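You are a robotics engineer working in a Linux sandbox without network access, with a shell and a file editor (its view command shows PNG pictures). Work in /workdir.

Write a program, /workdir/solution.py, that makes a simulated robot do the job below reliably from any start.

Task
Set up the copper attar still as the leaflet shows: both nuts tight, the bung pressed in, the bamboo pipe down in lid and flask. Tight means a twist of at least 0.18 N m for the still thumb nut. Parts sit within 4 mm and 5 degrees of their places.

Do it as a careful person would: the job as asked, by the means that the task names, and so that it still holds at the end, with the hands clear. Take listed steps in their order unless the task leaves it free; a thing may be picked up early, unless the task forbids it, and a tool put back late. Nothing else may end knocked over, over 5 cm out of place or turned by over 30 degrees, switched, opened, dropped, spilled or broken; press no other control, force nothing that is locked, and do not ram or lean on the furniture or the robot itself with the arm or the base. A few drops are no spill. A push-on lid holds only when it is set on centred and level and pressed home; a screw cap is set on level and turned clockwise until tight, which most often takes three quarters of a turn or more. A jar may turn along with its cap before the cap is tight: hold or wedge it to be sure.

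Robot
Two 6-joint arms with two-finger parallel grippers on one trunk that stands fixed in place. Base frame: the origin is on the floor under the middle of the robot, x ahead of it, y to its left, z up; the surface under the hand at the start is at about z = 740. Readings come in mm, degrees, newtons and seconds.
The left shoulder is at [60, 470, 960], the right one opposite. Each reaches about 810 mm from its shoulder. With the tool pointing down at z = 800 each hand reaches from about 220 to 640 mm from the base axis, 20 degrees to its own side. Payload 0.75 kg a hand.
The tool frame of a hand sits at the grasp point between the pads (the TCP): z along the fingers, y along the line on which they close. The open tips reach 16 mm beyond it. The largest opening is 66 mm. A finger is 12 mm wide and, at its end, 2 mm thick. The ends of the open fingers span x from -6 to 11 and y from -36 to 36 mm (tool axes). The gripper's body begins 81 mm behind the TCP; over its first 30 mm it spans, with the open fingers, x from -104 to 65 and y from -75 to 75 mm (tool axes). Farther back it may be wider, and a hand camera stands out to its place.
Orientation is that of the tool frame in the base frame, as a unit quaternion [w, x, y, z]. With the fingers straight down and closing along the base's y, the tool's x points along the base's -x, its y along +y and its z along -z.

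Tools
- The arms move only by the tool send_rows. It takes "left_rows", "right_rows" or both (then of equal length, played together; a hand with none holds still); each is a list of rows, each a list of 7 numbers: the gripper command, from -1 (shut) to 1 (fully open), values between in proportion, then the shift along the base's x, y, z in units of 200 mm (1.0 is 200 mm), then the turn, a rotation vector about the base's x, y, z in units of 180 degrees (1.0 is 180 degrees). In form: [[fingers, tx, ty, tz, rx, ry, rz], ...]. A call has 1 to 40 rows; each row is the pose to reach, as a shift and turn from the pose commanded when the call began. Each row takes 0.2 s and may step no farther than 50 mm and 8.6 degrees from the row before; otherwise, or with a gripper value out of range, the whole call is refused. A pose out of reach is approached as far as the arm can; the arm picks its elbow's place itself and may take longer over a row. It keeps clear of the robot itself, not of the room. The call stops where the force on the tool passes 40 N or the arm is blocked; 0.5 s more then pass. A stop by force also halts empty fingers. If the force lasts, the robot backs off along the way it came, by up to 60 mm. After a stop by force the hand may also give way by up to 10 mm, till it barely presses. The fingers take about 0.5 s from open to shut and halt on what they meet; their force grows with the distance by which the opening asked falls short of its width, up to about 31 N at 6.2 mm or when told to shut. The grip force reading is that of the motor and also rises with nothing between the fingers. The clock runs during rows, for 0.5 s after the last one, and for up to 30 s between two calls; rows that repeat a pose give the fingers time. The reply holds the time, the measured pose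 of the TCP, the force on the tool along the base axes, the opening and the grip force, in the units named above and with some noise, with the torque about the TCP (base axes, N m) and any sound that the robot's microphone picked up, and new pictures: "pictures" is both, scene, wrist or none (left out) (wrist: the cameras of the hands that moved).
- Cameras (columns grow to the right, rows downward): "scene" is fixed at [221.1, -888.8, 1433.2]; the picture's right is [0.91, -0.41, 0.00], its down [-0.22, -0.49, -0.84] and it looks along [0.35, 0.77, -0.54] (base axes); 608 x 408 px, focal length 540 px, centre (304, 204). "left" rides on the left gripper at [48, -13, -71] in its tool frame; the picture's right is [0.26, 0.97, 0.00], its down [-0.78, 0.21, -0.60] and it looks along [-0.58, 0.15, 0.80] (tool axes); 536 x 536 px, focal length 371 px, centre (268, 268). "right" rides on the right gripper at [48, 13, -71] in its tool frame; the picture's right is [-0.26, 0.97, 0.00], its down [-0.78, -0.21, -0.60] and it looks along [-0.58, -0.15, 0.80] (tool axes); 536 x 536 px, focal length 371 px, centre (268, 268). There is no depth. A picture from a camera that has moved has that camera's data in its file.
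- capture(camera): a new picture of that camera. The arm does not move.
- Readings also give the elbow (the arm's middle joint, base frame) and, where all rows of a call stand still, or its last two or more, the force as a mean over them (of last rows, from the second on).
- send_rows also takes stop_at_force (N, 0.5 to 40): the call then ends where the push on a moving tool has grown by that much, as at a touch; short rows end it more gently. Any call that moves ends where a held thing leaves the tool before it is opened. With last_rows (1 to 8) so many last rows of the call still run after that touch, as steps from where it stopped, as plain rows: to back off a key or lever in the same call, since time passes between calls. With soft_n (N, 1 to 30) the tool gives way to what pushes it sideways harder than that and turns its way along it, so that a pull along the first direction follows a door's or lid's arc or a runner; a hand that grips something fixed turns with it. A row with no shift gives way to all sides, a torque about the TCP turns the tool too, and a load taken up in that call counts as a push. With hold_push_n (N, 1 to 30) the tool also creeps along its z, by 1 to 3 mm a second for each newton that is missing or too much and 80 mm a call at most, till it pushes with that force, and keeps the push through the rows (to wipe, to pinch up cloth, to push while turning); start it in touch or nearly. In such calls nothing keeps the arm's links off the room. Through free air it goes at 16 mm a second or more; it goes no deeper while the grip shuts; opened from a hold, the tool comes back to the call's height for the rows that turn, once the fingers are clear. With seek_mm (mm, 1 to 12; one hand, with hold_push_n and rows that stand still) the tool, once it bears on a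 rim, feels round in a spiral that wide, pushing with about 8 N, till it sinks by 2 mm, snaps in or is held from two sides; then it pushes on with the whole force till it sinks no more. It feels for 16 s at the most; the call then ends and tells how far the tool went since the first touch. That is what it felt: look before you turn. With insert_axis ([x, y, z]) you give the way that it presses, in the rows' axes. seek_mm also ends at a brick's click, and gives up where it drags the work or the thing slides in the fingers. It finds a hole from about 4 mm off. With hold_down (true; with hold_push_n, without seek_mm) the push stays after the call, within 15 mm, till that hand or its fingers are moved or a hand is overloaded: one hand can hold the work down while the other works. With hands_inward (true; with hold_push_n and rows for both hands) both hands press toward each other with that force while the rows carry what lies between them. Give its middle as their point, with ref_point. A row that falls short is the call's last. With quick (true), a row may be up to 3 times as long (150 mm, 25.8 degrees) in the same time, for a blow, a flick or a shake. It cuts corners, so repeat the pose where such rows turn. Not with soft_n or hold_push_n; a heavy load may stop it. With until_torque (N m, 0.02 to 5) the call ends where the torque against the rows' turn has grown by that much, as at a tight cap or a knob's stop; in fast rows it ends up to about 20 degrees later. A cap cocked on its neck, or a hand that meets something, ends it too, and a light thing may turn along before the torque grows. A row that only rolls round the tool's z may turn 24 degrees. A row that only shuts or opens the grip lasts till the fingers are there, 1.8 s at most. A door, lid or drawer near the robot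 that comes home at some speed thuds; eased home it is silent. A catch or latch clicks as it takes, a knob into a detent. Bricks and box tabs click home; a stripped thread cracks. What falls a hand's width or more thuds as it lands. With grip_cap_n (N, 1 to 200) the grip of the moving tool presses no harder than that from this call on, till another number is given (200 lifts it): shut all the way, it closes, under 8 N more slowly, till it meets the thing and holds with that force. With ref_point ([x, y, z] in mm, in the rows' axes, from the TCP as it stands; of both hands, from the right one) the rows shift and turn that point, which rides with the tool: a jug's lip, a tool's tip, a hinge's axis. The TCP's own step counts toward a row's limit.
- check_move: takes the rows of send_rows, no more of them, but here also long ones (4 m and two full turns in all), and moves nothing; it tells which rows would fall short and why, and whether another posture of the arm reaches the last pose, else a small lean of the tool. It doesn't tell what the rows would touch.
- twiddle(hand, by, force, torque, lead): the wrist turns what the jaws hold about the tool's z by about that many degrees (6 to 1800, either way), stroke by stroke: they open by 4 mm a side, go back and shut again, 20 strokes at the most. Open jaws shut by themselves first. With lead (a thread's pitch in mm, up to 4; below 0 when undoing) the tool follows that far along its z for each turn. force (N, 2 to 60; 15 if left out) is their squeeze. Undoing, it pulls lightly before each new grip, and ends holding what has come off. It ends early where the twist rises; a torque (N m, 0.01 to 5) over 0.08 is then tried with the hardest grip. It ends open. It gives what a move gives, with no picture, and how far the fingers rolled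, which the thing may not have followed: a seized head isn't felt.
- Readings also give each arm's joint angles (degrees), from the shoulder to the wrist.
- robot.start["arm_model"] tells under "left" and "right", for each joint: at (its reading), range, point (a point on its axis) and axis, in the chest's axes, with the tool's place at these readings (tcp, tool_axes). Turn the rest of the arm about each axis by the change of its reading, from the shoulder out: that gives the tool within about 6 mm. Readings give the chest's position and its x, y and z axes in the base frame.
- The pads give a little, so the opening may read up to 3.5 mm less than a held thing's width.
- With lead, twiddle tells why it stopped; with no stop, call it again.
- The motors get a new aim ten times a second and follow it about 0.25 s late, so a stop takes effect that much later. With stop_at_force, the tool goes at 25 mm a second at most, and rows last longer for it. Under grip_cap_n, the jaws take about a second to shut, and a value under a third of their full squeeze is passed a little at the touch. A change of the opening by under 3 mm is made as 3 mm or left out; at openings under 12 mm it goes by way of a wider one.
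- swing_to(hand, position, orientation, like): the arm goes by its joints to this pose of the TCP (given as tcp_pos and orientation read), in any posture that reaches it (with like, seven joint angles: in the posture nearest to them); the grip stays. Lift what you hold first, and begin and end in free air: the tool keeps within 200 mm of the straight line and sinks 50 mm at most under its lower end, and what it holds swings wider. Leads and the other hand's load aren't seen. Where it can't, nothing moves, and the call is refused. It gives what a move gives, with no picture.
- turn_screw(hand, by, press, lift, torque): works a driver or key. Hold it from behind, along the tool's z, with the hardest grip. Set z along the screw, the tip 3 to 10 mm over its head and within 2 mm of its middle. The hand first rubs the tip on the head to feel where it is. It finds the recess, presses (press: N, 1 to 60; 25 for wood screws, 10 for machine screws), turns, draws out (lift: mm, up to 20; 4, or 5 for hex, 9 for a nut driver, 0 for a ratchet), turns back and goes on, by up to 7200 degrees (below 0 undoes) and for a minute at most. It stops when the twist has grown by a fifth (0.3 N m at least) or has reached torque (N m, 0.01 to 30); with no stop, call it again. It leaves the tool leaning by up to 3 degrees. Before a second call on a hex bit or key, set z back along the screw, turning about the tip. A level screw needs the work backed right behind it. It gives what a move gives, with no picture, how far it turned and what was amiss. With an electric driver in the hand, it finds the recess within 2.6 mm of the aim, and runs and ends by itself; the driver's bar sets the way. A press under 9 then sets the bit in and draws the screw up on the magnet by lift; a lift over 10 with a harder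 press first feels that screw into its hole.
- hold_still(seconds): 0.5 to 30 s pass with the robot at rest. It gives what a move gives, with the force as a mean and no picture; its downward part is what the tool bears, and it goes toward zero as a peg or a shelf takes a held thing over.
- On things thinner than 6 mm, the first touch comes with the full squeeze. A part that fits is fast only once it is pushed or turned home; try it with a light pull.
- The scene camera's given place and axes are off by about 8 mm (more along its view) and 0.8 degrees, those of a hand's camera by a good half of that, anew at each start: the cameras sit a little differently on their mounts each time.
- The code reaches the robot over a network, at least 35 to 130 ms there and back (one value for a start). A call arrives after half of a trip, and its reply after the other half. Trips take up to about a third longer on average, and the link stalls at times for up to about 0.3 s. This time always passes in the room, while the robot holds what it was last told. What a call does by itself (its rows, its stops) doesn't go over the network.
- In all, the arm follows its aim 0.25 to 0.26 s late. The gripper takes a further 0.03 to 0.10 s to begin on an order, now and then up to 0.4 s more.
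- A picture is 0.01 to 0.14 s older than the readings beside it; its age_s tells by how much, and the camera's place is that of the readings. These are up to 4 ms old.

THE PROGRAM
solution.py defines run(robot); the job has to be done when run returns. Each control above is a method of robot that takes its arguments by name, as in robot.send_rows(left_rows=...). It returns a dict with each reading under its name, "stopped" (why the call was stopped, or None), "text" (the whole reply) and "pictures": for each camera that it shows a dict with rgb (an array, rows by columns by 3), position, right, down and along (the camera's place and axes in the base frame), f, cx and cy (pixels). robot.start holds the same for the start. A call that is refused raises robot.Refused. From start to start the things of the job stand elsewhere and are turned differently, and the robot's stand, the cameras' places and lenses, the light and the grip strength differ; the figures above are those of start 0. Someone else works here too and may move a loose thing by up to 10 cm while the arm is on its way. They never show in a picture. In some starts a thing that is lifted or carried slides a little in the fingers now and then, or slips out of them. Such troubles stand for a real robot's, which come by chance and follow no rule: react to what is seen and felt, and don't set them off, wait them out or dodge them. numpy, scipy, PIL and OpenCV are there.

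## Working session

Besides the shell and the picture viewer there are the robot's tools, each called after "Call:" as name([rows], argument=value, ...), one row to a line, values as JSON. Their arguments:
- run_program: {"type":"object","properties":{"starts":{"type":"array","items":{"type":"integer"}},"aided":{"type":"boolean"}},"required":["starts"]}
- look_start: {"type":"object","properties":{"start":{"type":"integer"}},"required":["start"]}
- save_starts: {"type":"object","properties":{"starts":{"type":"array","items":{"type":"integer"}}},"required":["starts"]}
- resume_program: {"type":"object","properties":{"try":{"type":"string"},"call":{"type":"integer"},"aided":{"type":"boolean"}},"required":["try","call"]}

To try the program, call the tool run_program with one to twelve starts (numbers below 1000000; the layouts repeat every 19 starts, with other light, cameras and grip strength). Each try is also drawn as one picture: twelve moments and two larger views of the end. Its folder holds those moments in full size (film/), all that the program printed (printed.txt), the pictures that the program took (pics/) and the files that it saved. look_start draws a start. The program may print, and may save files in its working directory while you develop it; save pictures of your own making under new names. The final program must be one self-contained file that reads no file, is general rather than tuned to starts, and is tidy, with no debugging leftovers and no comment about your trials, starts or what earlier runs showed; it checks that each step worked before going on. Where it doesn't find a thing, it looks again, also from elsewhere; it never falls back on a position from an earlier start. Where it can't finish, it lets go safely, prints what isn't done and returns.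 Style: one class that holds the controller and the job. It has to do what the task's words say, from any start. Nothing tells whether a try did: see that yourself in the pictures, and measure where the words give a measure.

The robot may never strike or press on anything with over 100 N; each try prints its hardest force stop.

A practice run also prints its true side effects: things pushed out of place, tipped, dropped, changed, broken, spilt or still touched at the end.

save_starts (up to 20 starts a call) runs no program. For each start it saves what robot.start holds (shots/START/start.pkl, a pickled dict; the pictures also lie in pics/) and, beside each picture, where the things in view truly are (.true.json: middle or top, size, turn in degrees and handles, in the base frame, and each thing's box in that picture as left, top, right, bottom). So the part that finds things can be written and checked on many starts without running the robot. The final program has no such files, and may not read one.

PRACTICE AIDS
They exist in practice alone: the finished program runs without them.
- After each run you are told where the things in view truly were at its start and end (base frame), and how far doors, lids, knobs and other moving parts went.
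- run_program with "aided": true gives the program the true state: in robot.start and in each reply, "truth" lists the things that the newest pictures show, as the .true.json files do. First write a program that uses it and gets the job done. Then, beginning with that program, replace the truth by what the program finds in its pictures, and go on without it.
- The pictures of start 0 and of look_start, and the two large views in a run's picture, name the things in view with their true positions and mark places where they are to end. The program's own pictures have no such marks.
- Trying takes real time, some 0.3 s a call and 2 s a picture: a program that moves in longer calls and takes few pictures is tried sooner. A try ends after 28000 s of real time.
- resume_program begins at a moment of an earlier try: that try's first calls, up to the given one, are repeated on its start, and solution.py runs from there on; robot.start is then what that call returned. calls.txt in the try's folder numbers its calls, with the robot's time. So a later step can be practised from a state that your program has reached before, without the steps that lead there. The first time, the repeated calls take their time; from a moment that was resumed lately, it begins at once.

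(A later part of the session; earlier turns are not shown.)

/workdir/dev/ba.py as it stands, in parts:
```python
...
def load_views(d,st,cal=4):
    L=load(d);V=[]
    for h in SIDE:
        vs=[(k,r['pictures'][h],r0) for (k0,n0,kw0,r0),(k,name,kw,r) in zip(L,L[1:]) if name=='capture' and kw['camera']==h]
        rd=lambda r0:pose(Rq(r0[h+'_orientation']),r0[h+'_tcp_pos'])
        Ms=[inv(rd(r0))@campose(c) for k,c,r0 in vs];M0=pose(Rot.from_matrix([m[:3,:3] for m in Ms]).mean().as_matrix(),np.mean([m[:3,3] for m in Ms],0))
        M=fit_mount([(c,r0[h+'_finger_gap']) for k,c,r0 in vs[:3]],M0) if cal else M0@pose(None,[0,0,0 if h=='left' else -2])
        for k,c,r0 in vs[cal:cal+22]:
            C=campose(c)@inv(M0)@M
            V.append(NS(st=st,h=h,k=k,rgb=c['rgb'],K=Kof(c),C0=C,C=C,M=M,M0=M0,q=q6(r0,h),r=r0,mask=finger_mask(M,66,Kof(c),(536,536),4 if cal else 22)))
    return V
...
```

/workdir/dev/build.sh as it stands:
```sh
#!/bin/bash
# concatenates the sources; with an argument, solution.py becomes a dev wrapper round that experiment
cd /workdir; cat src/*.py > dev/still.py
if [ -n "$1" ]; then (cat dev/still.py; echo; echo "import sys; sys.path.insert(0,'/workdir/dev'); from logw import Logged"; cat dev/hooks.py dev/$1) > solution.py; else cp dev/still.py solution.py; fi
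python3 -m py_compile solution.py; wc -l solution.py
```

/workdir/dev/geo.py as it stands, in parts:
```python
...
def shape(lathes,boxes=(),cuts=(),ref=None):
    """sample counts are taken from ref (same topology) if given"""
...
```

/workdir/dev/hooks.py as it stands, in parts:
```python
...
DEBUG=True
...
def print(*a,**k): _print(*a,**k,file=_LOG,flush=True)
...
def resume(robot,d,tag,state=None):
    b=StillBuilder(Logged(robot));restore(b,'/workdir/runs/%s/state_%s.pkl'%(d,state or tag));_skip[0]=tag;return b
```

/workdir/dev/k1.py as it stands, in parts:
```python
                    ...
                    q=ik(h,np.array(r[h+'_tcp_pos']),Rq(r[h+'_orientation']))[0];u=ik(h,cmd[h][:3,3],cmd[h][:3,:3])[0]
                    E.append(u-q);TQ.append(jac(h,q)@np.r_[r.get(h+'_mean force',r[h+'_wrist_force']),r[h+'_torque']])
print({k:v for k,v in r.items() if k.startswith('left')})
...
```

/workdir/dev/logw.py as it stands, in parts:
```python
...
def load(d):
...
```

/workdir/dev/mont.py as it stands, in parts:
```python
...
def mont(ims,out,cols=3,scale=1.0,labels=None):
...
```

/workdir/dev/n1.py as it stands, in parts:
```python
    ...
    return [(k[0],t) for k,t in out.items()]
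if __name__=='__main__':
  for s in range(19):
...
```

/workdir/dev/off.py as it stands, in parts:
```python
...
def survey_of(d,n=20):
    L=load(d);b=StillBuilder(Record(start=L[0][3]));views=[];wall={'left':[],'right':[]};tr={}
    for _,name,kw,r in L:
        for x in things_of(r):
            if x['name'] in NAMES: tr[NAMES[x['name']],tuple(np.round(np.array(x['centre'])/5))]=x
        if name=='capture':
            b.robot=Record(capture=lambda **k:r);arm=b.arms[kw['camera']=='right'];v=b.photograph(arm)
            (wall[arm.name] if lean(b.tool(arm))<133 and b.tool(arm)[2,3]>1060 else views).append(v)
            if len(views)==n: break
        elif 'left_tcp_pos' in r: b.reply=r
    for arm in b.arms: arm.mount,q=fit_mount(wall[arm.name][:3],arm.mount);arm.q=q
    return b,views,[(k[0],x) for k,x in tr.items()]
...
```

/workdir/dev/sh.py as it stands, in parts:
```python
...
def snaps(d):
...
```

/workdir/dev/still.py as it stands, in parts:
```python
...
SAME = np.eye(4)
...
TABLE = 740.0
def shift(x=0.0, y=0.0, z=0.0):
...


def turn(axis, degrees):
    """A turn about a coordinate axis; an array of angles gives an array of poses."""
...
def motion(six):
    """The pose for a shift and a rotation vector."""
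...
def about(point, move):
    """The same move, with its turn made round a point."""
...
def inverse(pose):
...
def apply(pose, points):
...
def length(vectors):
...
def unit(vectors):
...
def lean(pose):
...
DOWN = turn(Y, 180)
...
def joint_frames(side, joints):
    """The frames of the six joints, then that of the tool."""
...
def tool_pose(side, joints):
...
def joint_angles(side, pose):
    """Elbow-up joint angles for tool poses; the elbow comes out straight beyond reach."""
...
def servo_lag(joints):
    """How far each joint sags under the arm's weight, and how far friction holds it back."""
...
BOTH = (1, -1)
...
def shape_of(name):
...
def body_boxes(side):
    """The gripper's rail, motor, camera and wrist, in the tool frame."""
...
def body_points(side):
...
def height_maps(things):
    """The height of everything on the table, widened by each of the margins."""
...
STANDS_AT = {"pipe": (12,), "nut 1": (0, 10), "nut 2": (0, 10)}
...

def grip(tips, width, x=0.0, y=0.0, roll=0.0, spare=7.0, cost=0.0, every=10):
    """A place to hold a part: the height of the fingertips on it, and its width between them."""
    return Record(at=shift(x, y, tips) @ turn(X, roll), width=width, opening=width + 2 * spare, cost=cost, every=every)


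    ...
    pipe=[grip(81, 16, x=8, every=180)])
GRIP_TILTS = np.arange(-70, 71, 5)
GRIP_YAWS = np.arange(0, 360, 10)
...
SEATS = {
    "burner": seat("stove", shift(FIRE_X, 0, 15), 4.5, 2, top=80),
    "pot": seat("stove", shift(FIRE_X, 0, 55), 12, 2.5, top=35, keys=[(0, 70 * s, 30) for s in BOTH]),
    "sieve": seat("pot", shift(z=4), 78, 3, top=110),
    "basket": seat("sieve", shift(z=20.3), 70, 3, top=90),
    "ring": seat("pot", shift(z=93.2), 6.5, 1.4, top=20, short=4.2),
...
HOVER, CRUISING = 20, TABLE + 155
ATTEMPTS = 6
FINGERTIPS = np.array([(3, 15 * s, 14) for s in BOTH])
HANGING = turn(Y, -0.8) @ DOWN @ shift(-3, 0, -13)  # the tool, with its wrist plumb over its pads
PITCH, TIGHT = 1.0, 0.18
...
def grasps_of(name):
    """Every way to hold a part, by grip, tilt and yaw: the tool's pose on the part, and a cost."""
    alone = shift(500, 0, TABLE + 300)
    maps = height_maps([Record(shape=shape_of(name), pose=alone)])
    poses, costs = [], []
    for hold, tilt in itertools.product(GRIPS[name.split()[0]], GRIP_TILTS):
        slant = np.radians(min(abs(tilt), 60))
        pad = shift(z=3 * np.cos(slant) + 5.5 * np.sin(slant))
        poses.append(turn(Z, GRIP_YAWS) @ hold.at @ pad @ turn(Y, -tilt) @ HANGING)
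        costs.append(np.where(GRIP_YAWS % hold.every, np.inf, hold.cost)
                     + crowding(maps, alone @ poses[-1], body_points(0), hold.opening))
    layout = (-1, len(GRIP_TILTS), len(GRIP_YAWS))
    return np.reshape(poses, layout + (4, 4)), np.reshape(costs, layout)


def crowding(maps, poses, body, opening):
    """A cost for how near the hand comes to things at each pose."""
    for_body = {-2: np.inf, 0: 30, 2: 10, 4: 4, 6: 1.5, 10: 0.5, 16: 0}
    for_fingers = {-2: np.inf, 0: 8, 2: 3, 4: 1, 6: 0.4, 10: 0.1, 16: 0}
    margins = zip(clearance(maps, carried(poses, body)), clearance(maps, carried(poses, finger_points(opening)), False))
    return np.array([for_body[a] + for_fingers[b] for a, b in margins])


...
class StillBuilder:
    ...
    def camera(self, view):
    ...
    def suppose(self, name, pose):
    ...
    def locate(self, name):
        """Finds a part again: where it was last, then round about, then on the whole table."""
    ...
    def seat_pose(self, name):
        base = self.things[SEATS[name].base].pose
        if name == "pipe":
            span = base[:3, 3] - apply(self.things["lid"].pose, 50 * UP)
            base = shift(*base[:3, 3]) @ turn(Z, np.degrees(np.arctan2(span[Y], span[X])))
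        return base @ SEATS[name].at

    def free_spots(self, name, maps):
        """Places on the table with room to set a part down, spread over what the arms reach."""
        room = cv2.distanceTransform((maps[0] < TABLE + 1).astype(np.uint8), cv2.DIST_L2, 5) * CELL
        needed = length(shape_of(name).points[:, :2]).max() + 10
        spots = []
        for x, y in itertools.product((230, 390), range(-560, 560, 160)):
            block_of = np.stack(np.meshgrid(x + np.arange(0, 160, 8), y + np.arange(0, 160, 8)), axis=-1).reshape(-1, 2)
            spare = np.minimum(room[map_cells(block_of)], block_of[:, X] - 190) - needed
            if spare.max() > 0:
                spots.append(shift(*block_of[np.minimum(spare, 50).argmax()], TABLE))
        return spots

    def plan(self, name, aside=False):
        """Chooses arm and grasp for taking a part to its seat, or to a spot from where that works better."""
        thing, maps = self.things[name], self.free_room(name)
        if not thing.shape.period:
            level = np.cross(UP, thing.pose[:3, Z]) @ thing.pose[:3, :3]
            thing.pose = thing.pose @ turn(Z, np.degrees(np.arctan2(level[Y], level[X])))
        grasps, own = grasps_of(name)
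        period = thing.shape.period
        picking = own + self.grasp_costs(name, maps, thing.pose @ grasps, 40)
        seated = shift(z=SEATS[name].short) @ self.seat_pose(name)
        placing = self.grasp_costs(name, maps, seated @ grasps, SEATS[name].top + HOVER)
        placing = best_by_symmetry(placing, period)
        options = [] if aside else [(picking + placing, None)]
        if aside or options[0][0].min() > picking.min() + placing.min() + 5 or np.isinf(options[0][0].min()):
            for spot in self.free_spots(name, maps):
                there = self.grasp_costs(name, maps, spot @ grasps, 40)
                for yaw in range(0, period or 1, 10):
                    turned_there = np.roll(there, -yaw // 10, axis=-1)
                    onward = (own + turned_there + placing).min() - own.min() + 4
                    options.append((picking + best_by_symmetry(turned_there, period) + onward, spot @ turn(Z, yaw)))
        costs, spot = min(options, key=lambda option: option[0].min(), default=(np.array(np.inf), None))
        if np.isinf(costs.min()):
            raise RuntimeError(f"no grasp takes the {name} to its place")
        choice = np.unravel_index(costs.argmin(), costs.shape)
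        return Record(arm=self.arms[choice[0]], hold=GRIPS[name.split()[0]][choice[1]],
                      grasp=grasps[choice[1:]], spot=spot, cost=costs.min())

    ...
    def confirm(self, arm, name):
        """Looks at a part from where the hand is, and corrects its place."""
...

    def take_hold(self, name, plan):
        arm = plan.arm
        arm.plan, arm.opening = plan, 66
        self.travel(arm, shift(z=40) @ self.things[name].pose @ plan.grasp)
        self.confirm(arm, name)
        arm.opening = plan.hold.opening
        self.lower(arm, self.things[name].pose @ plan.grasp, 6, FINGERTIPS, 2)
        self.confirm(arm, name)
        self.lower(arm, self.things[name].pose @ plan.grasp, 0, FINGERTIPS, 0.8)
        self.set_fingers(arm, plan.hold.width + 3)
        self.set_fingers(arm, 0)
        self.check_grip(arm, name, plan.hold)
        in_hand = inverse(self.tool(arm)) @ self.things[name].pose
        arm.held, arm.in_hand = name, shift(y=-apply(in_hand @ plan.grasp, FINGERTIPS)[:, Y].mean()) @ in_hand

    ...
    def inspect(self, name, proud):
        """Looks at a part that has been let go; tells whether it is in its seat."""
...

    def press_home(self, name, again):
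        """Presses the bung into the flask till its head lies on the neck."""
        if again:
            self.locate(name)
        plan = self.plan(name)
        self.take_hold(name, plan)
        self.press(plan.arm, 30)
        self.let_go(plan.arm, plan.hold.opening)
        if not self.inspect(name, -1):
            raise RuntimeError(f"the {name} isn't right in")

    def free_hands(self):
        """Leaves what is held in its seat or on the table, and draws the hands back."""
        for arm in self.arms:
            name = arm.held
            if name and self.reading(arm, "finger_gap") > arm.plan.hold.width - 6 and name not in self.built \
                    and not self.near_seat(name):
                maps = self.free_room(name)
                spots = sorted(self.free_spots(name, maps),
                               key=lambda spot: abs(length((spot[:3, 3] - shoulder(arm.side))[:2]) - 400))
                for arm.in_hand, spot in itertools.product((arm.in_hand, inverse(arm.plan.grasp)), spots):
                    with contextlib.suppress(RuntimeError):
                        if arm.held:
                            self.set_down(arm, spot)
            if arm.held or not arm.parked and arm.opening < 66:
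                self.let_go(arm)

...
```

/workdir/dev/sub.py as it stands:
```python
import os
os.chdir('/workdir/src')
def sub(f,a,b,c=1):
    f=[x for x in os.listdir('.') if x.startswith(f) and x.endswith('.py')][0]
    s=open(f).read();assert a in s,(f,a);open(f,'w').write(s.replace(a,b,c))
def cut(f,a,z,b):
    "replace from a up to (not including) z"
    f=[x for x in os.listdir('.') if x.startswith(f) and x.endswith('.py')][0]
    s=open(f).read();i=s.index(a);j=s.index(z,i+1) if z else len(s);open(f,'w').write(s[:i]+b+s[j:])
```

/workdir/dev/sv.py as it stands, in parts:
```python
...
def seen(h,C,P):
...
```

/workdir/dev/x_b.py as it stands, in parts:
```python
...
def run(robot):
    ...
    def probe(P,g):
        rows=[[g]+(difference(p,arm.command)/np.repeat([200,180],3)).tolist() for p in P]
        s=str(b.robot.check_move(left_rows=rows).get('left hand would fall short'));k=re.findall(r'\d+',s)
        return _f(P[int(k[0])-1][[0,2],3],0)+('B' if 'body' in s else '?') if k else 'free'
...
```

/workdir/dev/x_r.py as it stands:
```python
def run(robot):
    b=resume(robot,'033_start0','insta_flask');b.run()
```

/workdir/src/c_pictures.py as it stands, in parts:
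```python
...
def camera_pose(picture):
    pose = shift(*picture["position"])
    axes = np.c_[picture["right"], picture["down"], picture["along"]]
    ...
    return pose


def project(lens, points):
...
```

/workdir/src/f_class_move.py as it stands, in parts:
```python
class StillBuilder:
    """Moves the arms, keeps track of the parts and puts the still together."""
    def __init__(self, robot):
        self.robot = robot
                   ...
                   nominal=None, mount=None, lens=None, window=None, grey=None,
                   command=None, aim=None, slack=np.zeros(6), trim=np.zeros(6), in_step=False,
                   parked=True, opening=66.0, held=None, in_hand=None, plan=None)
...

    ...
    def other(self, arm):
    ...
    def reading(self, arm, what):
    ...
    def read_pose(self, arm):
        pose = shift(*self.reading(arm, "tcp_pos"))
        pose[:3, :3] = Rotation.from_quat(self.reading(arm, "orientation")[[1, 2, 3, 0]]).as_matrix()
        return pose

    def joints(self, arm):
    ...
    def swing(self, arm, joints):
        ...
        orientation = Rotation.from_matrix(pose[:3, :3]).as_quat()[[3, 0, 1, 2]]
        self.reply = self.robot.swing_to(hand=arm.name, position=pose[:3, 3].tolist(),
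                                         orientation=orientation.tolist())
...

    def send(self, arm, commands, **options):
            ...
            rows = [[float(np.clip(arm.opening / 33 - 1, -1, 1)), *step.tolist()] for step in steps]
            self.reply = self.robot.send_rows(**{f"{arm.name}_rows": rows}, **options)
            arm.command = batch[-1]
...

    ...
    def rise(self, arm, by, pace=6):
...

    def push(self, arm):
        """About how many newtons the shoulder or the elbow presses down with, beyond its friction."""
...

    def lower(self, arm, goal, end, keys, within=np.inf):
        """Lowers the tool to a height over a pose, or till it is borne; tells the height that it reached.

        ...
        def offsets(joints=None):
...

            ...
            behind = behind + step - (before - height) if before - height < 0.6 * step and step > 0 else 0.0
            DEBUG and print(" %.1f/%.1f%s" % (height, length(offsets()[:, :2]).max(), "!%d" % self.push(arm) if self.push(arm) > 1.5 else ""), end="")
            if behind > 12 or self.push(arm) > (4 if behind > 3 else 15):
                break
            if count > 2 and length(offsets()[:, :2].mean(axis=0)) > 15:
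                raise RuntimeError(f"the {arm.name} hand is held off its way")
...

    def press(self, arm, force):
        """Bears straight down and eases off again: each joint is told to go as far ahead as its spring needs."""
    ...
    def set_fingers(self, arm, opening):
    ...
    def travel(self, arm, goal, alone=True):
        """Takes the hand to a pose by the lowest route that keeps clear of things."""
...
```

```bash
cd /workdir; cut -c1-400 runs/034_start0/dev.txt | head -90
```

```text
== saved insta_flask call 0 t=2112 cpu 0
  misfit 396.2 z-18.5 t0.1
 plan flask right cost 5.1 tilt 26 w 29.5 at (715,-435,740) lean 0 
  confirm#4 0.84 35.5/3.5!9 18.0/1.5!3 11.2/1.0 7.0/0.4!2 3.0/1.1!3 4.6/0.9!3 |  confirm#11 0.81 5.3/0.7!5 |  gap 29.8
  tub [0.89, 0.88]  flask [0.9, 0.87]  hold#22 (3.1,-0.1,3.5,0.1,-1.0,-0.2)
 73.5/2.4 70.2/1.6 53.0/1.3 37.8/0.1!2 21.3/1.1!6 13.2/1.3 11.2/1.4!2 9.4/0.4!1 | 3.5/0.6 1.2/0.6 0.6/0.4!2 |  tub [0.92, 0.9]  flask [0.92, 0.89]  hold#35 (3.1,-0.0,3.6,-0.2,-0.8,0.1)
  misfit 1.6 z0.6 t0.8
  tub [0.79, 0.76]  flask [0.88, 0.86]  misfit 1.2 z0.4 t0.3
  inspect#45 0.89 True

== saved insta_bung call 45 t=2191 cpu 8
  misfit 201.5 z-133.4 t0.4
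 plan bung right cost 4.3 tilt 21 w 34 at (393,-211,740) lean 0 
  confirm#49 0.91 32.7/2.8!10 16.7/1.1!6 9.8/0.4!5 6.8/1.0!7 6.7/1.0!7 |  confirm#55 0.94 1.8/1.3!6 0.3/0.9!4 -0.5/1.2!7 -0.7/0.7!4 |  gap 32.2
  flask [0.87, 0.85]  bung [0.9, 0.85]  hold#69 (-0.2,0.0,-1.1,0.1,0.3,-0.5)
 31.5/3.9!15 |  flask [0.88, 0.84]  bung [0.91, 0.89]  hold#72 (-0.3,0.0,-1.0,0.2,0.1,-0.5)
 21.7/3.7!2 16.3/2.3!5 12.0/2.4!2 12.2/2.4 12.1/0.8!1 12.1/0.8!1 11.9/1.4 14.7/1.3!2 13.7/1.6 12.3/1.3 13.3/1.5 13.5/0.9 | 10.4/0.9!5 8.1/1.2!5 4.5/1.6!8 1.8/1.4!4 1.4/1.8!7 1.4/2.4!7 1.4/3.6!7 |  flask [0.77, 0.77]  bung [0.94, 0.91]  hold#93 (-0.2,0.0,-0.9,0.2,0.1,-0.5)
  misfit 2.0 z1.3 t0.8
  flask [0.84, 0.76]  bung [0.8, 0.89]  misfit 0.3 z1.4 t0.2
  inspect#103 0.92 True

== saved press_bung call 103 t=2285 cpu 19
 plan bung right cost 4.8 tilt 21 w 34 at (544,-75,873) lean 0 
  confirm#106 0.88 39.4/4.8!11 |  confirm#108 0.90 32.1/4.8!6 17.5/2.7 9.2/1.0 1.0/0.8!4 -2.6/0.4 -2.8/2.2 1.9/0.4 2.5/0.6!4 0.5/1.1 |   press 4 [ 0.1 -0.2 -0.3] [-6.97 -5.42  6.03] 3 32.5
   press 9 [ 0.4 -0.3 -0.4] [-1.86 -1.41 11.02] 11 32.5
   press 14 [ 0.2 -0.5 -0.6] [ 3.23  2.89 15.48] 16 32.5
  SOUND#123 snap
   press 18 [-0.7 -1.5 -1.4] [-3.42 -2.81 17.33] 21 32.5
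   press 21 [-0.9 -1.8 -1.5] [-3.23 -3.07 20.08] 23 32.5
   press 24 [-2.2 -2.7 -2.1] [-5.61 -4.62 21.98] 26 32.2
   press 27 [-2.3 -2.8 -2.2] [ 0.08  0.36 25.43] 30 32.2
   press 30 [ -7.4  -8.5 -28. ] [ 4.51  3.95 23.11] 23 29.4
  flask [0.68, 0.7]  bung [0.03, 0.89]  misfit 0.4 z-0.3 t2.1
  inspect#137 0.92 True

== saved insta_pipe call 137 t=2337 cpu 22
  misfit 385.1 z-126.7 t0.0
 plan pipe right cost 15.6 tilt 54 w 16 at (427,-357,752) lean 0 
  confirm#141 0.76 31.3/4.2!16 |  confirm#143 0.78 25.3/3.2!13 9.9/1.0!14 4.5/0.7!15 |  gap 14.6
  lid [0.95, 0.92]  bung [0.88, 0.86]  pipe [0.78, 0.75]  hold#156 (-3.1,0.1,2.1,-0.7,0.0,-0.3)
 34.6/4.4!27 |  lid [0.95, 0.92]  bung [0.88, 0.85]  pipe [0.78, 0.75]  hold#159 (-2.7,0.2,1.8,-0.8,-0.1,-0.4)
 25.2/4.3!22 |  lid [0.95, 0.92]  bung [0.88, 0.84]  pipe [0.79, 0.76]  hold#162 (-2.7,0.2,1.8,-0.7,-0.2,-0.5)
  misfit 4.8 z25.2 t1.2
  lid [0.95, 0.92]  bung [0.88, 0.85]  pipe [0.78, 0.75]  hold#165 (-2.8,0.3,1.9,-0.7,-0.3,-0.4)
 41.3/4.6!47 |  lid [0.95, 0.92]  bung [0.87, 0.84]  pipe [0.77, 0.76]  hold#168 (-2.8,0.3,1.7,-0.6,-0.3,-0.6)
 34.8/5.1!39 |  lid [0.94, 0.92]  bung [0.88, 0.84]  pipe [0.76, 0.74]  hold#171 (-2.5,0.3,1.8,-0.7,-0.1,-0.7)
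  misfit 5.2 z35.0 t1.0
  lid [0.94, 0.92]  bung [0.88, 0.86]  pipe [0.78, 0.77]  hold#174 (-2.8,0.3,2.0,-0.7,-0.4,-0.4)
 43.0/4.0!43 |  lid [0.94, 0.92]  bung [0.87, 0.84]  pipe [0.79, 0.76]  hold#177 (-2.6,0.4,1.9,-0.5,-0.0,-0.5)
 34.0/5.9!32 |  lid [0.95, 0.94]  bung [0.88, 0.85]  pipe [0.79, 0.74]  hold#180 (-2.5,0.4,1.9,-0.6,-0.1,-0.5)
  misfit 5.8 z34.1 t1.3
  lid [0.96, 0.93]  bung [0.87, 0.85]  pipe [0.77, 0.74]  hold#183 (-2.8,0.4,2.0,-0.7,-0.4,-0.4)
 40.1/4.4!39 |  lid [0.94, 0.9]  bung [0.88, 0.86]  pipe [0.78, 0.77]  hold#186 (-3.0,0.5,2.3,-0.6,-0.3,-0.4)
 30.8/3.7!30 |  lid [0.95, 0.92]  bung [0.87, 0.85]  pipe [0.8, 0.75]  hold#189 (-2.8,0.4,2.1,-0.4,-0.0,-0.4)
  misfit 3.6 z31.1 t0.6
  lid [0.93, 0.9]  bung [0.87, 0.84]  pipe [0.8, 0.76]  hold#192 (-2.8,0.4,1.8,-0.4,-0.2,-0.3)
 39.5/5.9!37 |  lid [0.96, 0.92]  bung [0.87, 0.85]  pipe [0.75, 0.74]  hold#195 (-3.4,0.5,2.5,-0.7,-0.6,-0.5)
 30.5/5.0!28 |  lid [0.95, 0.92]  bung [0.87, 0.85]  pipe [0.8, 0.75]  hold#198 (-3.0,0.5,2.3,-0.7,-0.1,-0.5)
  misfit 5.3 z31.1 t1.2
Setback: the pipe doesn't go into its seat.
 21.1/3.8!14 11.4/0.7!10 5.9/1.3!10 3.4/0.4!10 | -0.5/1.5!9 -2.6/0.8!8 -4.5/0.7!8 |  SOUND#212 thud
  SOUND#213 thud, thud
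  pipe [0.02, 0.06, 0.03]  close#221 pipe False 0.09
  find pipe False  
  find pipe False  
Setback: the pipe isn't to be seen.
  find pipe False  
Setback: the pipe isn't to be seen.
  find pipe False  
Setback: the pipe isn't to be seen.
  find pipe False  
Setback: the pipe isn't to be seen.
  find pipe False  
Setback: the pipe isn't to be seen.
Not done: install pipe.
```

```bash
cd /workdir/dev; cat > t2.py <<'EOF'
from off import *
def replay(d,state=None):
    "yields (n,kw,reply,{arm:command pose})"
    L=load('/workdir/runs/'+d);cmd={}
    if state: cmd={a['name']:a['command'] for a in pickle.load(open('/workdir/runs/%s/state_%s.pkl'%(d,state),'rb'))['arms']}
    for n,name,kw,r in L:
        h=None
        if name=='swing_to':
            h=kw['hand'];p=shift(*kw['position']);p[:3,:3]=Rotation.from_quat(np.array(kw['orientation'])[[1,2,3,0]]).as_matrix();cmd[h]=p
        elif name=='send_rows':
            h='left' if 'left_rows' in kw else 'right';row=np.array(kw[h+'_rows'][-1][1:])*np.repeat([200,180],3)
            cmd[h]=about(cmd[h][:3,3],motion(row))@cmd[h]
        if h:
            b=StillBuilder(Record(start=r));a=b.arms[h=='right'];yield n,h,kw,r,joint_angles(a.side,cmd[h]),b.joints(a)
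            if r['stopped']: cmd[h]=b.read_pose(a)
if __name__=='__main__':
    np.set_printoptions(suppress=True,linewidth=200,precision=1)
    for n,h,kw,r,c,q in replay(sys.argv[1],sys.argv[2] if sys.argv[2]!='-' else None):
        if any(int(x.split('-')[0])<=n<=int(x.split('-')[1]) for x in sys.argv[3:]):
            s,f=servo_lag(q);print(n,h[0],len(kw.get(h+'_rows',[])),'q',q,'q-c',(q-c).round(2),'sag',s[[1,2,4]],'fr',f[1:3],r[h+'_wrist_force'],r[h+'_finger_gap'],r[h+'_tcp_pos'])
EOF
python3 t2.py 034_start0 insta_flask 3-14 139-147 154-170
```

```text
3 r 3 q [ 5.  50.1 45.9 -7.8 58.6  4.9] q-c [ 0.2  1.1 -0.6 -0.2 -0.  -0.5] sag [1.6 0.6 0.1] fr [0.8 0.4] [1.9, 0.4, 1.7] 66.0 [712.4, -435.9, 896.0]
5 r 3 q [ 5.  50.8 45.8 -7.5 58.3  4.9] q-c [ 0.2  1.3 -0.9  0.1  0.5 -0.4] sag [1.6 0.6 0.1] fr [0.8 0.4] [-0.8, -0.3, 2.3] 48.0 [712.6, -435.6, 889.3]
6 r 5 q [ 4.9 51.3 48.  -7.2 55.9  5.3] q-c [ 0.2  1.1 -0.4  0.1  0.  -0.7] sag [1.6 0.6 0.1] fr [0.8 0.4] [-0.4, -0.5, 2.8] 48.0 [710.8, -434.5, 871.7]
7 r 3 q [ 4.9 51.5 48.9 -7.2 54.8  5.4] q-c [ 0.2  0.9 -0.2  0.2 -0.3 -0.8] sag [1.6 0.6 0.1] fr [0.8 0.4] [-0.1, 0.3, 2.3] 48.0 [710.3, -434.2, 864.9]
8 r 2 q [ 4.9 51.8 49.1 -7.3 54.9  5.5] q-c [ 0.2  1.  -0.3  0.1 -0.  -0.8] sag [1.6 0.6 0.1] fr [0.9 0.4] [-3.3, -0.2, 1.1] 48.0 [709.1, -434.7, 860.8]
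9 r 2 q [ 4.9 52.1 49.1 -7.1 54.8  5.4] q-c [ 0.1  1.3 -0.3  0.3  0.2 -0.8] sag [1.6 0.6 0.1] fr [0.9 0.4] [-12.1, -0.4, 1.1] 48.0 [708.4, -434.5, 856.8]
10 r 2 q [ 5.  52.2 48.7 -7.4 55.3  5.8] q-c [ 0.2  1.7 -0.3 -0.1  0.2 -0.5] sag [1.6 0.6 0.1] fr [0.9 0.4] [-2.1, -1.2, -1.5] 48.0 [708.8, -434.9, 858.5]
12 r 2 q [ 4.9 52.2 48.8 -7.3 54.7  5.8] q-c [ 0.2  1.3 -0.6  0.   0.2 -0.5] sag [1.6 0.6 0.1] fr [0.9 0.4] [1.9, -0.5, 2.0] 48.0 [710.2, -434.7, 859.1]
13 r 3 q [ 4.9 52.3 48.5 -7.3 55.1  5.7] q-c [ 0.2  1.4 -0.8  0.1  0.5 -0.5] sag [1.6 0.6 0.1] fr [0.9 0.4] [-6.7, -0.8, 0.4] 32.9 [709.9, -434.8, 858.9]
14 r 3 q [ 4.9 52.2 48.8 -7.4 54.3  5.8] q-c [ 0.1  1.3 -0.5 -0.  -0.3 -0.5] sag [1.6 0.6 0.1] fr [0.9 0.4] [1.4, 0.3, 2.8] 29.8 [711.4, -435.2, 858.9]
139 r 20 q [-0.9 23.2 96.2 41.6 79.5 13. ] q-c [ 0.5  2.1 -0.7 -0.6 -0.3 -0.5] sag [ 0.8  0.6 -0.1] fr [0.7 0.5] [7.6, 0.6, -2.2] 66.0 [455.9, -345.4, 918.9]
140 r 12 q [ -8.3  23.5 110.9  48.9  74.5  47.2] q-c [ 0.7  0.3 -0.8 -0.9 -0.4  0.9] sag [ 0.6  0.6 -0.1] fr [0.7 0.5] [1.4, -0.3, 2.2] 66.0 [415.6, -375.4, 873.4]
142 r 3 q [ -8.4  24.6 110.9  49.4  74.1  46.1] q-c [ 0.2  0.6 -0.9 -0.8 -0.1  0.6] sag [ 0.6  0.6 -0.1] fr [0.7 0.5] [1.5, 0.5, 2.1] 30.1 [416.4, -375.5, 867.2]
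144 r 3 q [ -8.5  25.3 111.2  49.7  73.6  45.3] q-c [ 0.5  0.5 -0.7 -0.6 -0.2  0.7] sag [ 0.6  0.6 -0.2] fr [0.7 0.5] [1.9, -0.3, 2.1] 30.1 [415.5, -375.3, 861.4]
145 r 5 q [ -8.4  27.3 112.   50.6  72.3  42.8] q-c [ 0.7  0.5 -0.8 -0.7 -0.2  0.6] sag [ 0.6  0.6 -0.2] fr [0.7 0.5] [2.0, -0.1, 2.1] 30.1 [412.1, -373.7, 846.4]
146 r 3 q [ -8.7  28.3 112.1  50.8  72.2  42.3] q-c [ 0.6  0.5 -0.8 -0.8 -0.   0.7] sag [ 0.6  0.6 -0.2] fr [0.7 0.5] [0.6, 1.0, 2.9] 30.1 [411.2, -374.8, 841.2]
147 r 3 q [ -8.7  28.2 112.   50.7  72.1  42.4] q-c [ 0.6  0.5 -0.8 -0.9 -0.1  0.8] sag [ 0.6  0.6 -0.2] fr [0.7 0.5] [0.4, 0.2, 1.8] 18.9 [411.5, -374.8, 841.1]
157 r 3 q [ 33.4  53.2  29.9  40.7  69.3 118.2] q-c [-0.2  2.5 -2.9 -1.4  1.7  1.1] sag [1.6 0.6 0.1] fr [0.9 0.2] [-6.9, -5.1, -0.4] 14.6 [545.0, -4.8, 995.3]
160 r 3 q [ 33.4  52.9  32.4  41.3  68.  116.6] q-c [-0.1  2.4 -2.3 -1.5  1.1  1.1] sag [1.6 0.6 0.1] fr [0.9 0.2] [6.3, 2.9, 2.4] 14.6 [544.3, -4.7, 985.4]
163 r 5 q [ 33.3  54.5  25.6  40.1  72.  120.6] q-c [-0.1  2.9 -3.2 -1.2  1.8  0.8] sag [1.6 0.6 0.1] fr [0.9 0.2] [-9.4, -7.1, -2.7] 14.6 [544.6, -4.9, 1004.6]
166 r 3 q [ 33.4  54.1  27.   40.4  70.9 119.4] q-c [-0.1  4.3 -4.9 -1.8  2.5  2.1] sag [1.6 0.6 0.1] fr [0.9 0.2] [8.4, 5.0, 0.6] 14.6 [544.9, -4.1, 1001.5]
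169 r 3 q [ 33.4  53.4  29.8  41.2  69.2 118.1] q-c [-0.1  4.6 -4.1 -1.6  1.9  1.7] sag [1.6 0.6 0.1] fr [0.9 0.2] [15.7, 10.3, 0.7] 14.6 [544.9, -3.6, 994.8]
```

```bash
cd /workdir/dev; ls -d ../runs/01[5-8]_*; cat > t3.py <<'EOF'
from t2 import *
np.set_printoptions(suppress=True,linewidth=200,precision=1)
for d in sys.argv[1:]:
    d=os.path.basename(d);prev={};R={'left':[],'right':[]}
    try:
      for n,h,kw,r,c,q in replay(d):
        s=1 if h=='left' else -1;zc,z=tool_pose(s,c)[2,3],r[h+'_tcp_pos'][2]
        if h in prev and -20<zc-prev[h][0]<-1.4 and z-prev[h][1]<0.7*(zc-prev[h][0]) and len(kw.get(h+'_rows',[]))<7:
            F=np.array(r[h+'_wrist_force']);fr=joint_frames(s,q);p=fr[-1][:3,3]-fr[1][:3,3];t2=-np.cross(p,F)@fr[1][:3,1]/length(p[:2])
            sg,f=servo_lag(q);R[h].append((F[2],t2,*(c+sg-f-q)[1:3]))
        prev[h]=zc,z
    except KeyError: continue
    for h,a in R.items():
        if len(a)>5: a=np.array(a);print(d,h,len(a),'Fz',np.percentile(a[:,0],[0,10,50,90,100]),'t2',np.percentile(a[:,1],[0,10,50,90,100]),'strain',np.percentile(a[:,2],[10,50,90]),np.percentile(a[:,3],[10,50,90]))
EOF
OMP_NUM_THREADS=1 python3 t3.py ../runs/01[5-8]_*
```

```text
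../runs/015_start0
../runs/016_start0
../runs/016_start11
../runs/017_start0
../runs/017_start11
../runs/018_start0
016_start0 left 51 Fz [-1.   0.2  2.1  2.7  3.3] t2 [-2.4  0.2  2.4  3.   3.7] strain [-0.7 -0.1  0.2] [-0.5 -0.   0.4]
016_start11 left 33 Fz [-1.6  1.4  2.5  3.1  3.6] t2 [-1.5  1.6  2.9  3.8  4.8] strain [-0.5 -0.1  0.1] [-0.3 -0.   0.4]
017_start0 left 44 Fz [-4.8 -0.8  1.8  2.9  3.3] t2 [-3.4 -0.8  2.   3.1  4.1] strain [-1.4 -0.2  0.2] [-0.6 -0.   0.3]
017_start11 left 53 Fz [-4.9 -1.8  1.9  3.   4.4] t2 [-3.9 -1.6  2.   3.6  5.7] strain [-1.2 -0.3  0.1] [-0.4 -0.1  0.3]
```

```bash
cd /workdir/dev; python3 -c "
from off import *
L=load('/workdir/runs/034_start0')
print({k:v for k,v in L[123][3].items() if 'snap' in str(v) and k!='text'},list(L[122][3]))
"; cat > e1.py <<'EOF'
from sub import *
cut('f_','    def push(','    def lower(','')
sub('f_','''            DEBUG and print(" %.1f/%.1f%s" % (height, length(offsets()[:, :2]).max(), "!%d" % self.push(arm) if self.push(arm) > 1.5 else ""), end="")
            if behind > 12 or self.push(arm) > (4 if behind > 3 else 15):
                break
''','''            push = self.reading(arm, "wrist_force")[Z] - arm.drag
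            DEBUG and print(" %.1f/%.1f%s" % (height, length(offsets()[:, :2]).max(), "!%d" % push if push > 1.5 else ""), end="")
            if behind > 12 or push > (2.5 if behind > 3 else 10):
                break
            if step > 5 and not behind and not arm.held:
                arm.drag += 0.3 * push
''')
sub('f_','trim=np.zeros(6), in_step=False,','trim=np.zeros(6), drag=3.0, in_step=False,')
cut('e_','def grip(','GRIP_TILTS =','''def grip(tips, width, on=SAME, spare=7.0, cost=0.0):
    """A place to hold a part: the height of the fingertips in a frame on it, and its width between them."""
    return Record(at=on @ shift(z=tips), width=width, opening=width + 2 * spare, cost=cost)


PIPE_BAR = shift(z=91.8) @ turn(Y, 10.5)
GRIPS = dict(
    burner=[grip(8, 43.5, spare=5), grip(21.5, 17, cost=2)],
    pot=[grip(82, 15, shift(y=54 * s)) for s in BOTH],
    sieve=[grip(68, 9.6)],
    basket=[grip(45, 19)],
    ring=[grip(1.5, 10.8, shift(y=55.6 * s), spare=5) for s in BOTH],
    lid=[grip(35, 26)],
    nut=[grip(7.5, 25.5, spare=5)],
    tub=[grip(0, 3.2, shift(0, 55.7 * s, 44) @ turn(X, -7.5 * s)) for s in BOTH],
    flask=[grip(98, 29.5, spare=9)],
    bung=[grip(13.5, 34, spare=6)],
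    pipe=[grip(-9, 16, PIPE_BAR @ shift(x) @ turn(X, roll) @ turn(Z, flip), cost=x / 10)
          for x in (0, 40) for roll in (-40, -20, 0, 20, 40) for flip in (0, 180)])
''')
cut('e_','    alone = shift(500','def crowding','''    alone, shape = shift(500, 0, TABLE + 300), shape_of(name)
    maps = height_maps([Record(shape=shape, pose=alone)] * (name != "pipe"))
    yaws = GRIP_YAWS[:1] if shape.period == 360 else GRIP_YAWS
    poses, costs = [], []
    for hold, tilt in itertools.product(GRIPS[name.split()[0]], GRIP_TILTS):
        slant = np.radians(min(abs(tilt), 60))
        pad = shift(z=3 * np.cos(slant) + 5.5 * np.sin(slant))
        poses.append(turn(Z, yaws) @ hold.at @ pad @ turn(Y, -tilt) @ HANGING)
        costs.append(hold.cost + crowding(maps, alone @ poses[-1], body_points(0), hold.opening))
    layout = (-1, len(GRIP_TILTS), len(yaws))
    return np.reshape(poses, layout + (4, 4)), np.reshape(costs, layout)


''')
sub('h_','''        room = cv2.distanceTransform(''','''        if name == "pipe":
            return [self.things["rack"].pose @ shift(z=STANDS_AT[name][0])] if "rack" in self.things else []
        room = cv2.distanceTransform(''')
sub('h_','range(0, period or 1, 10)','range(0, period % 360 or 1, 10)')
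cut('h_','    def take_hold','        arm.opening = plan.hold.opening','''    def approach(self, name, plan):
        plan.arm.plan, plan.arm.opening = plan, 66
        self.travel(plan.arm, shift(z=40) @ self.things[name].pose @ plan.grasp)
        self.confirm(plan.arm, name)

    def take_hold(self, name, plan):
        arm = plan.arm
        self.approach(name, plan)
''')
cut('i_','    def press_home','    def free_hands','''    def press_home(self, name, again):
        """Presses on the bung's head with the fingertips till it snaps in."""
        if again:
            self.locate(name)
        plan = self.plan(name)
        arm = plan.arm
        self.approach(name, plan)
        arm.opening = 24
        on_top = self.things[name].pose @ shift(z=10.5) @ plan.grasp
        self.lower(arm, on_top, 4, FINGERTIPS, 1)
        self.lower(arm, on_top, -6, FINGERTIPS)
        snapped = self.press(arm, PRESS_FORCE)
        self.rise(arm, 50)
        self.set_fingers(arm, 66)
        if not (self.inspect(name, -1) and (snapped or again)):
            raise RuntimeError(f"the {name} may not be right in")

''')
sub('e_','ATTEMPTS = 6\n','ATTEMPTS = 6\nPRESS_FORCE = 32\n')
EOF
python3 e1.py; ./build.sh x_r.py; cat > p1.py <<'EOF'
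"plans of all steps, from the true layouts"
from n1 import *
def world(s):
    b=StillBuilder(Record(start={}));k=0
    for n,t in layout(s):
        if n=='nut': k+=1;n='nut %d'%k
        sh=shape_of(n);R=turn(Z,t['yaw'])@turn(X,t['tilt'] if 'nut' in n else 0)
        if n=='leaflet': p=shift(*t['centre'][:2],740)@R
        elif 'nut' in n: p=shift(*t['centre'])@R@shift(z=-8)
        else: p=shift(*t['centre'][:2],752.5 if n=='pipe' else 740)@R
        b.suppose(n,p)
    return b
if __name__=='__main__':
  only=sys.argv[2:]
  for s in eval(sys.argv[1]):
    b=world(s);o=[]
    for n in SEATS:
        if n in b.things and (not only or n.split()[0] in only):
          try:
            for k in range(3):
                t0=time.time();p=b.plan(n);o.append('%s:%s%.0f/t%.0f%s'%(n,p.arm.name[0],p.cost,lean(p.grasp@DOWN),'' if p.spot is None else '>'))
                if n=='pipe': o.append('x%.0f %.1fs'%(p.grasp[0,3],time.time()-t0))
                if p.spot is None: break
                b.suppose(n,p.spot)
          except RuntimeError as e: o.append(n+':NONE')
        b.suppose(n,b.seat_pose(n));b.built.append(n)
    print(s,' '.join(o),flush=True)
EOF
export OMP_NUM_THREADS=1; (python3 p1.py 'range(10)' > /tmp/a.txt & python3 p1.py 'range(10,19)' > /tmp/b.txt; wait); cat /tmp/a.txt /tmp/b.txt
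```

```text
{'heard': 'snap'} ['stopped', 'text', 'time_s', 'left_tcp_pos', 'left_orientation', 'left_wrist_force', 'left_mean force', 'left_torque', 'left_finger_gap', 'left_finger_force', 'left_joint angles', 'left_elbow', 'right_tcp_pos', 'right_orientation', 'right_wrist_force', 'right_mean force', 'right_torque', 'right_finger_gap', 'right_finger_force', 'right_joint angles', 'right_elbow', "right joints allow a turn about the tool's z of", 'chest position', 'chest axes', 'truth', 'pictures']
1883 solution.py
0 burner:l7/t14 pot:l3/t14 sieve:l6/t26 basket:l6/t21 ring:l13/t14 lid:l4/t24 nut 1:l15/t39 nut 2:l9/t24 tub:r5/t16 flask:r5/t24 bung:r4/t21 pipe:r9/t40 x9 0.9s
1 burner:l5/t9 pot:l2/t1 sieve:l13/t41 basket:l4/t14 ring:l13/t4 lid:l3/t16 nut 1:l12/t34 nut 2:l5/t31 tub:r6/t9 flask:r7/t31 bung:r7/t31 pipe:r14/t52 x9 0.9s
2 burner:l5/t9 pot:l2/t1 sieve:l3/t14 basket:l3/t9 ring:l14/t16 lid:l3/t9 nut 1:r7/t29 nut 2:l3/t1 tub:r3/t16 flask:r1/t4 bung:r3/t9 pipe:r2/t10 x4 0.9s
3 burner:l5/t9 pot:l2/t1 sieve:l11/t36 basket:l4/t16 ring:l13/t11 lid:l3/t16 nut 1:l11/t46 nut 2:r9/t4> nut 2:l3/t4 tub:r5/t8 flask:r4/t21 bung:r4/t19 pipe:r11/t44 x10 0.9s
4 burner:l5/t4 pot:l2/t1 sieve:l4/t16 basket:l2/t6 ring:l13/t9 lid:l2/t9 nut 1:l5/t19 nut 2:r10/t16> nut 2:l2/t1 tub:r4/t17 flask:r3/t16 bung:r4/t14 pipe:r10/t44 x10 1.2s
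5 burner:l5/t9 pot:l3/t6 sieve:l6/t24 basket:l5/t21 ring:l13/t14 lid:l4/t19 nut 1:l10/t29 nut 2:l2/t4 tub:r5/t17 flask:r7/t36 bung:r7/t31 pipe:r15/t55 x10 0.9s
6 burner:l6/t9 pot:l2/t1 sieve:l2/t11 basket:l3/t9 ring:l13/t14 lid:l2/t9 nut 1:l6/t16 nut 2:r10/t29 tub:r4/t17 flask:r2/t4 bung:r4/t16 pipe:r5/t28 x6 0.8s
7 burner:l6/t9 pot:l3/t9 sieve:l5/t21 basket:l5/t21 ring:l13/t16 lid:l4/t21 nut 1:r18/t4> nut 1:l8/t29 nut 2:r7/t24 tub:r4/t17 flask:r2/t9 bung:r3/t6 pipe:r6/t28 x6 0.8s
8 burner:l9/t14 pot:l4/t14 sieve:l6/t26 basket:l9/t26 ring:l14/t14 lid:l5/t26 nut 1:r27/t39> nut 1:l10/t39 nut 2:l5/t24 tub:r4/t17 flask:r2/t9 bung:r4/t9 pipe:r6/t28 x6 1.0s
9 burner:l5/t9 pot:l2/t1 sieve:l3/t11 basket:l3/t11 ring:l13/t14 lid:l2/t9 nut 1:l11/t34 nut 2:r8/t29 tub:r4/t16 flask:r2/t6 bung:r3/t6 pipe:r6/t30 x8 1.4s
10 burner:l45/t21 pot:l5/t21 sieve:l8/t31 basket:l15/t31 ring:l15/t24 lid:l6/t31 nut 1:l14/t46 nut 2:r8/t29 tub:r4/t17 flask:r2/t11 bung:r3/t11 pipe:r6/t28 x6 0.9s
11 burner:l5/t9 pot:l2/t1 sieve:l3/t16 basket:l3/t14 ring:l13/t1 lid:l3/t14 tub:r3/t17 flask:r1/t1 bung:r2/t6 pipe:r2/t10 x4 0.8s
12 burner:l12/t4> burner:r6/t9 pot:l5/t21 sieve:l8/t31 basket:l10/t4> basket:r5/t16 ring:r13/t9 lid:l6/t31 nut 1:r6/t29 nut 2:r3/t9 tub:r4/t16 flask:r2/t9 bung:r4/t11 pipe:r2/t10 x4 1.1s
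13 burner:l4/t4 pot:l2/t1 sieve:l6/t26 basket:l3/t14 ring:l13/t14 lid:l2/t9 nut 1:NONE nut 2:r7/t29 tub:r3/t16 flask:r2/t6 bung:r2/t4 pipe:r5/t25 x5 1.0s
14 burner:l5/t9 pot:l2/t4 sieve:l4/t21 basket:l4/t16 ring:l13/t6 lid:l3/t16 nut 1:r13/t9> nut 1:l7/t26 nut 2:l3/t4 tub:r4/t16 flask:r3/t16 bung:r3/t14 pipe:r7/t32 x7 0.9s
15 burner:l13/t4> burner:r7/t9 pot:l15/t41 sieve:l12/t16> sieve:r5/t24 basket:l11/t4> basket:r5/t21 ring:r14/t9 lid:l12/t49 nut 1:r3/t9 nut 2:r10/t49 tub:r11/t17> tub:l4/t16 flask:r8/t6> flask:l3/t11 bung:l8/t29 pipe:r9/t40 x-7 1.0s
16 burner:l5/t4 pot:l2/t1 sieve:l4/t21 basket:l3/t11 ring:l13/t9 lid:l3/t11 nut 1:r14/t24> nut 1:l5/t21 nut 2:l5/t24 tub:r4/t16 flask:r3/t11 bung:r3/t16 pipe:r7/t35 x9 0.8s
17 burner:l9/t14 pot:l3/t9 sieve:l5/t26 basket:l5/t21 ring:r13/t11 lid:l4/t21 nut 1:r13/t39 nut 2:r3/t9 tub:r4/t17 flask:r1/t1 bung:r2/t9 pipe:r1/t5 x3 0.8s
18 burner:l44/t21 pot:l4/t21 sieve:l12/t36 basket:l11/t26 ring:l14/t19 lid:l5/t26 nut 1:l16/t39 nut 2:r10/t4> nut 2:l4/t14 tub:r8/t21 flask:r8/t36 bung:r9/t36 pipe:r17/t52 x48 0.9s
```

```bash
cd /workdir/dev; cat > t4.py <<'EOF'
from sh import *
c=[]
for d in ('034_start0','033_start0','018_start0','017_start0','017_start11'):
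  for k,(b,v) in snaps(d).items():
    o=b.other(v.arm);H=v.blinds[1].pose;C=b.camera(v);e=apply(inverse(H),C[:3,3])-(30,0,-80);uv=project(v.lens,apply(inverse(C)@H,[[50,0,-80]]))[0]
    if (abs(uv-268)<190).all() and length(e)<330 and uv[1]<400: c.append((abs(unit(e)[1]),d,k,b,v,e))
c.sort(key=lambda x:-x[0]);ims=[];seen=[]
for s,d,k,b,v,e in c:
    if any(length(e-x)<40 for x in seen): continue
    seen.append(e);H=v.blinds[1].pose;T=inverse(b.camera(v))@H;sc=3
    im=cv2.resize((255*(v.rgb[...,::-1]/255.)**.5).astype(np.uint8),None,fx=sc,fy=sc,interpolation=2)
    for box in body_boxes(b.other(v.arm).side)[:4]:
        P=np.array(list(itertools.product(*box)),float);uv=(project(v.lens,apply(T,P))*sc).astype(int)
        for i,j in itertools.combinations(range(8),2):
            if bin(i^j).count('1')==1: cv2.line(im,tuple(uv[i]),tuple(uv[j]),(0,255,0) if box[0][0]>0 else (0,0,255),1)
    u=(project(v.lens,apply(T,[[10,0,-80]]))[0]*sc).astype(int);im=np.pad(im,((400,400),(400,400),(0,0)));ims.append(im[u[1]+20:u[1]+780,u[0]+20:u[0]+780]);print(d,k,e.round())
    if len(ims)==4: break
mont(ims,'../v/m.png',2,1,['']*4)
EOF
OMP_NUM_THREADS=1 python3 t4.py
```

```text
034_start0 39 [-61. 213.  24.]
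018_start0 127 [  57. -222.  -62.]
034_start0 34 [-83. 214. -26.]
017_start11 198 [-135. -274.   11.]
```

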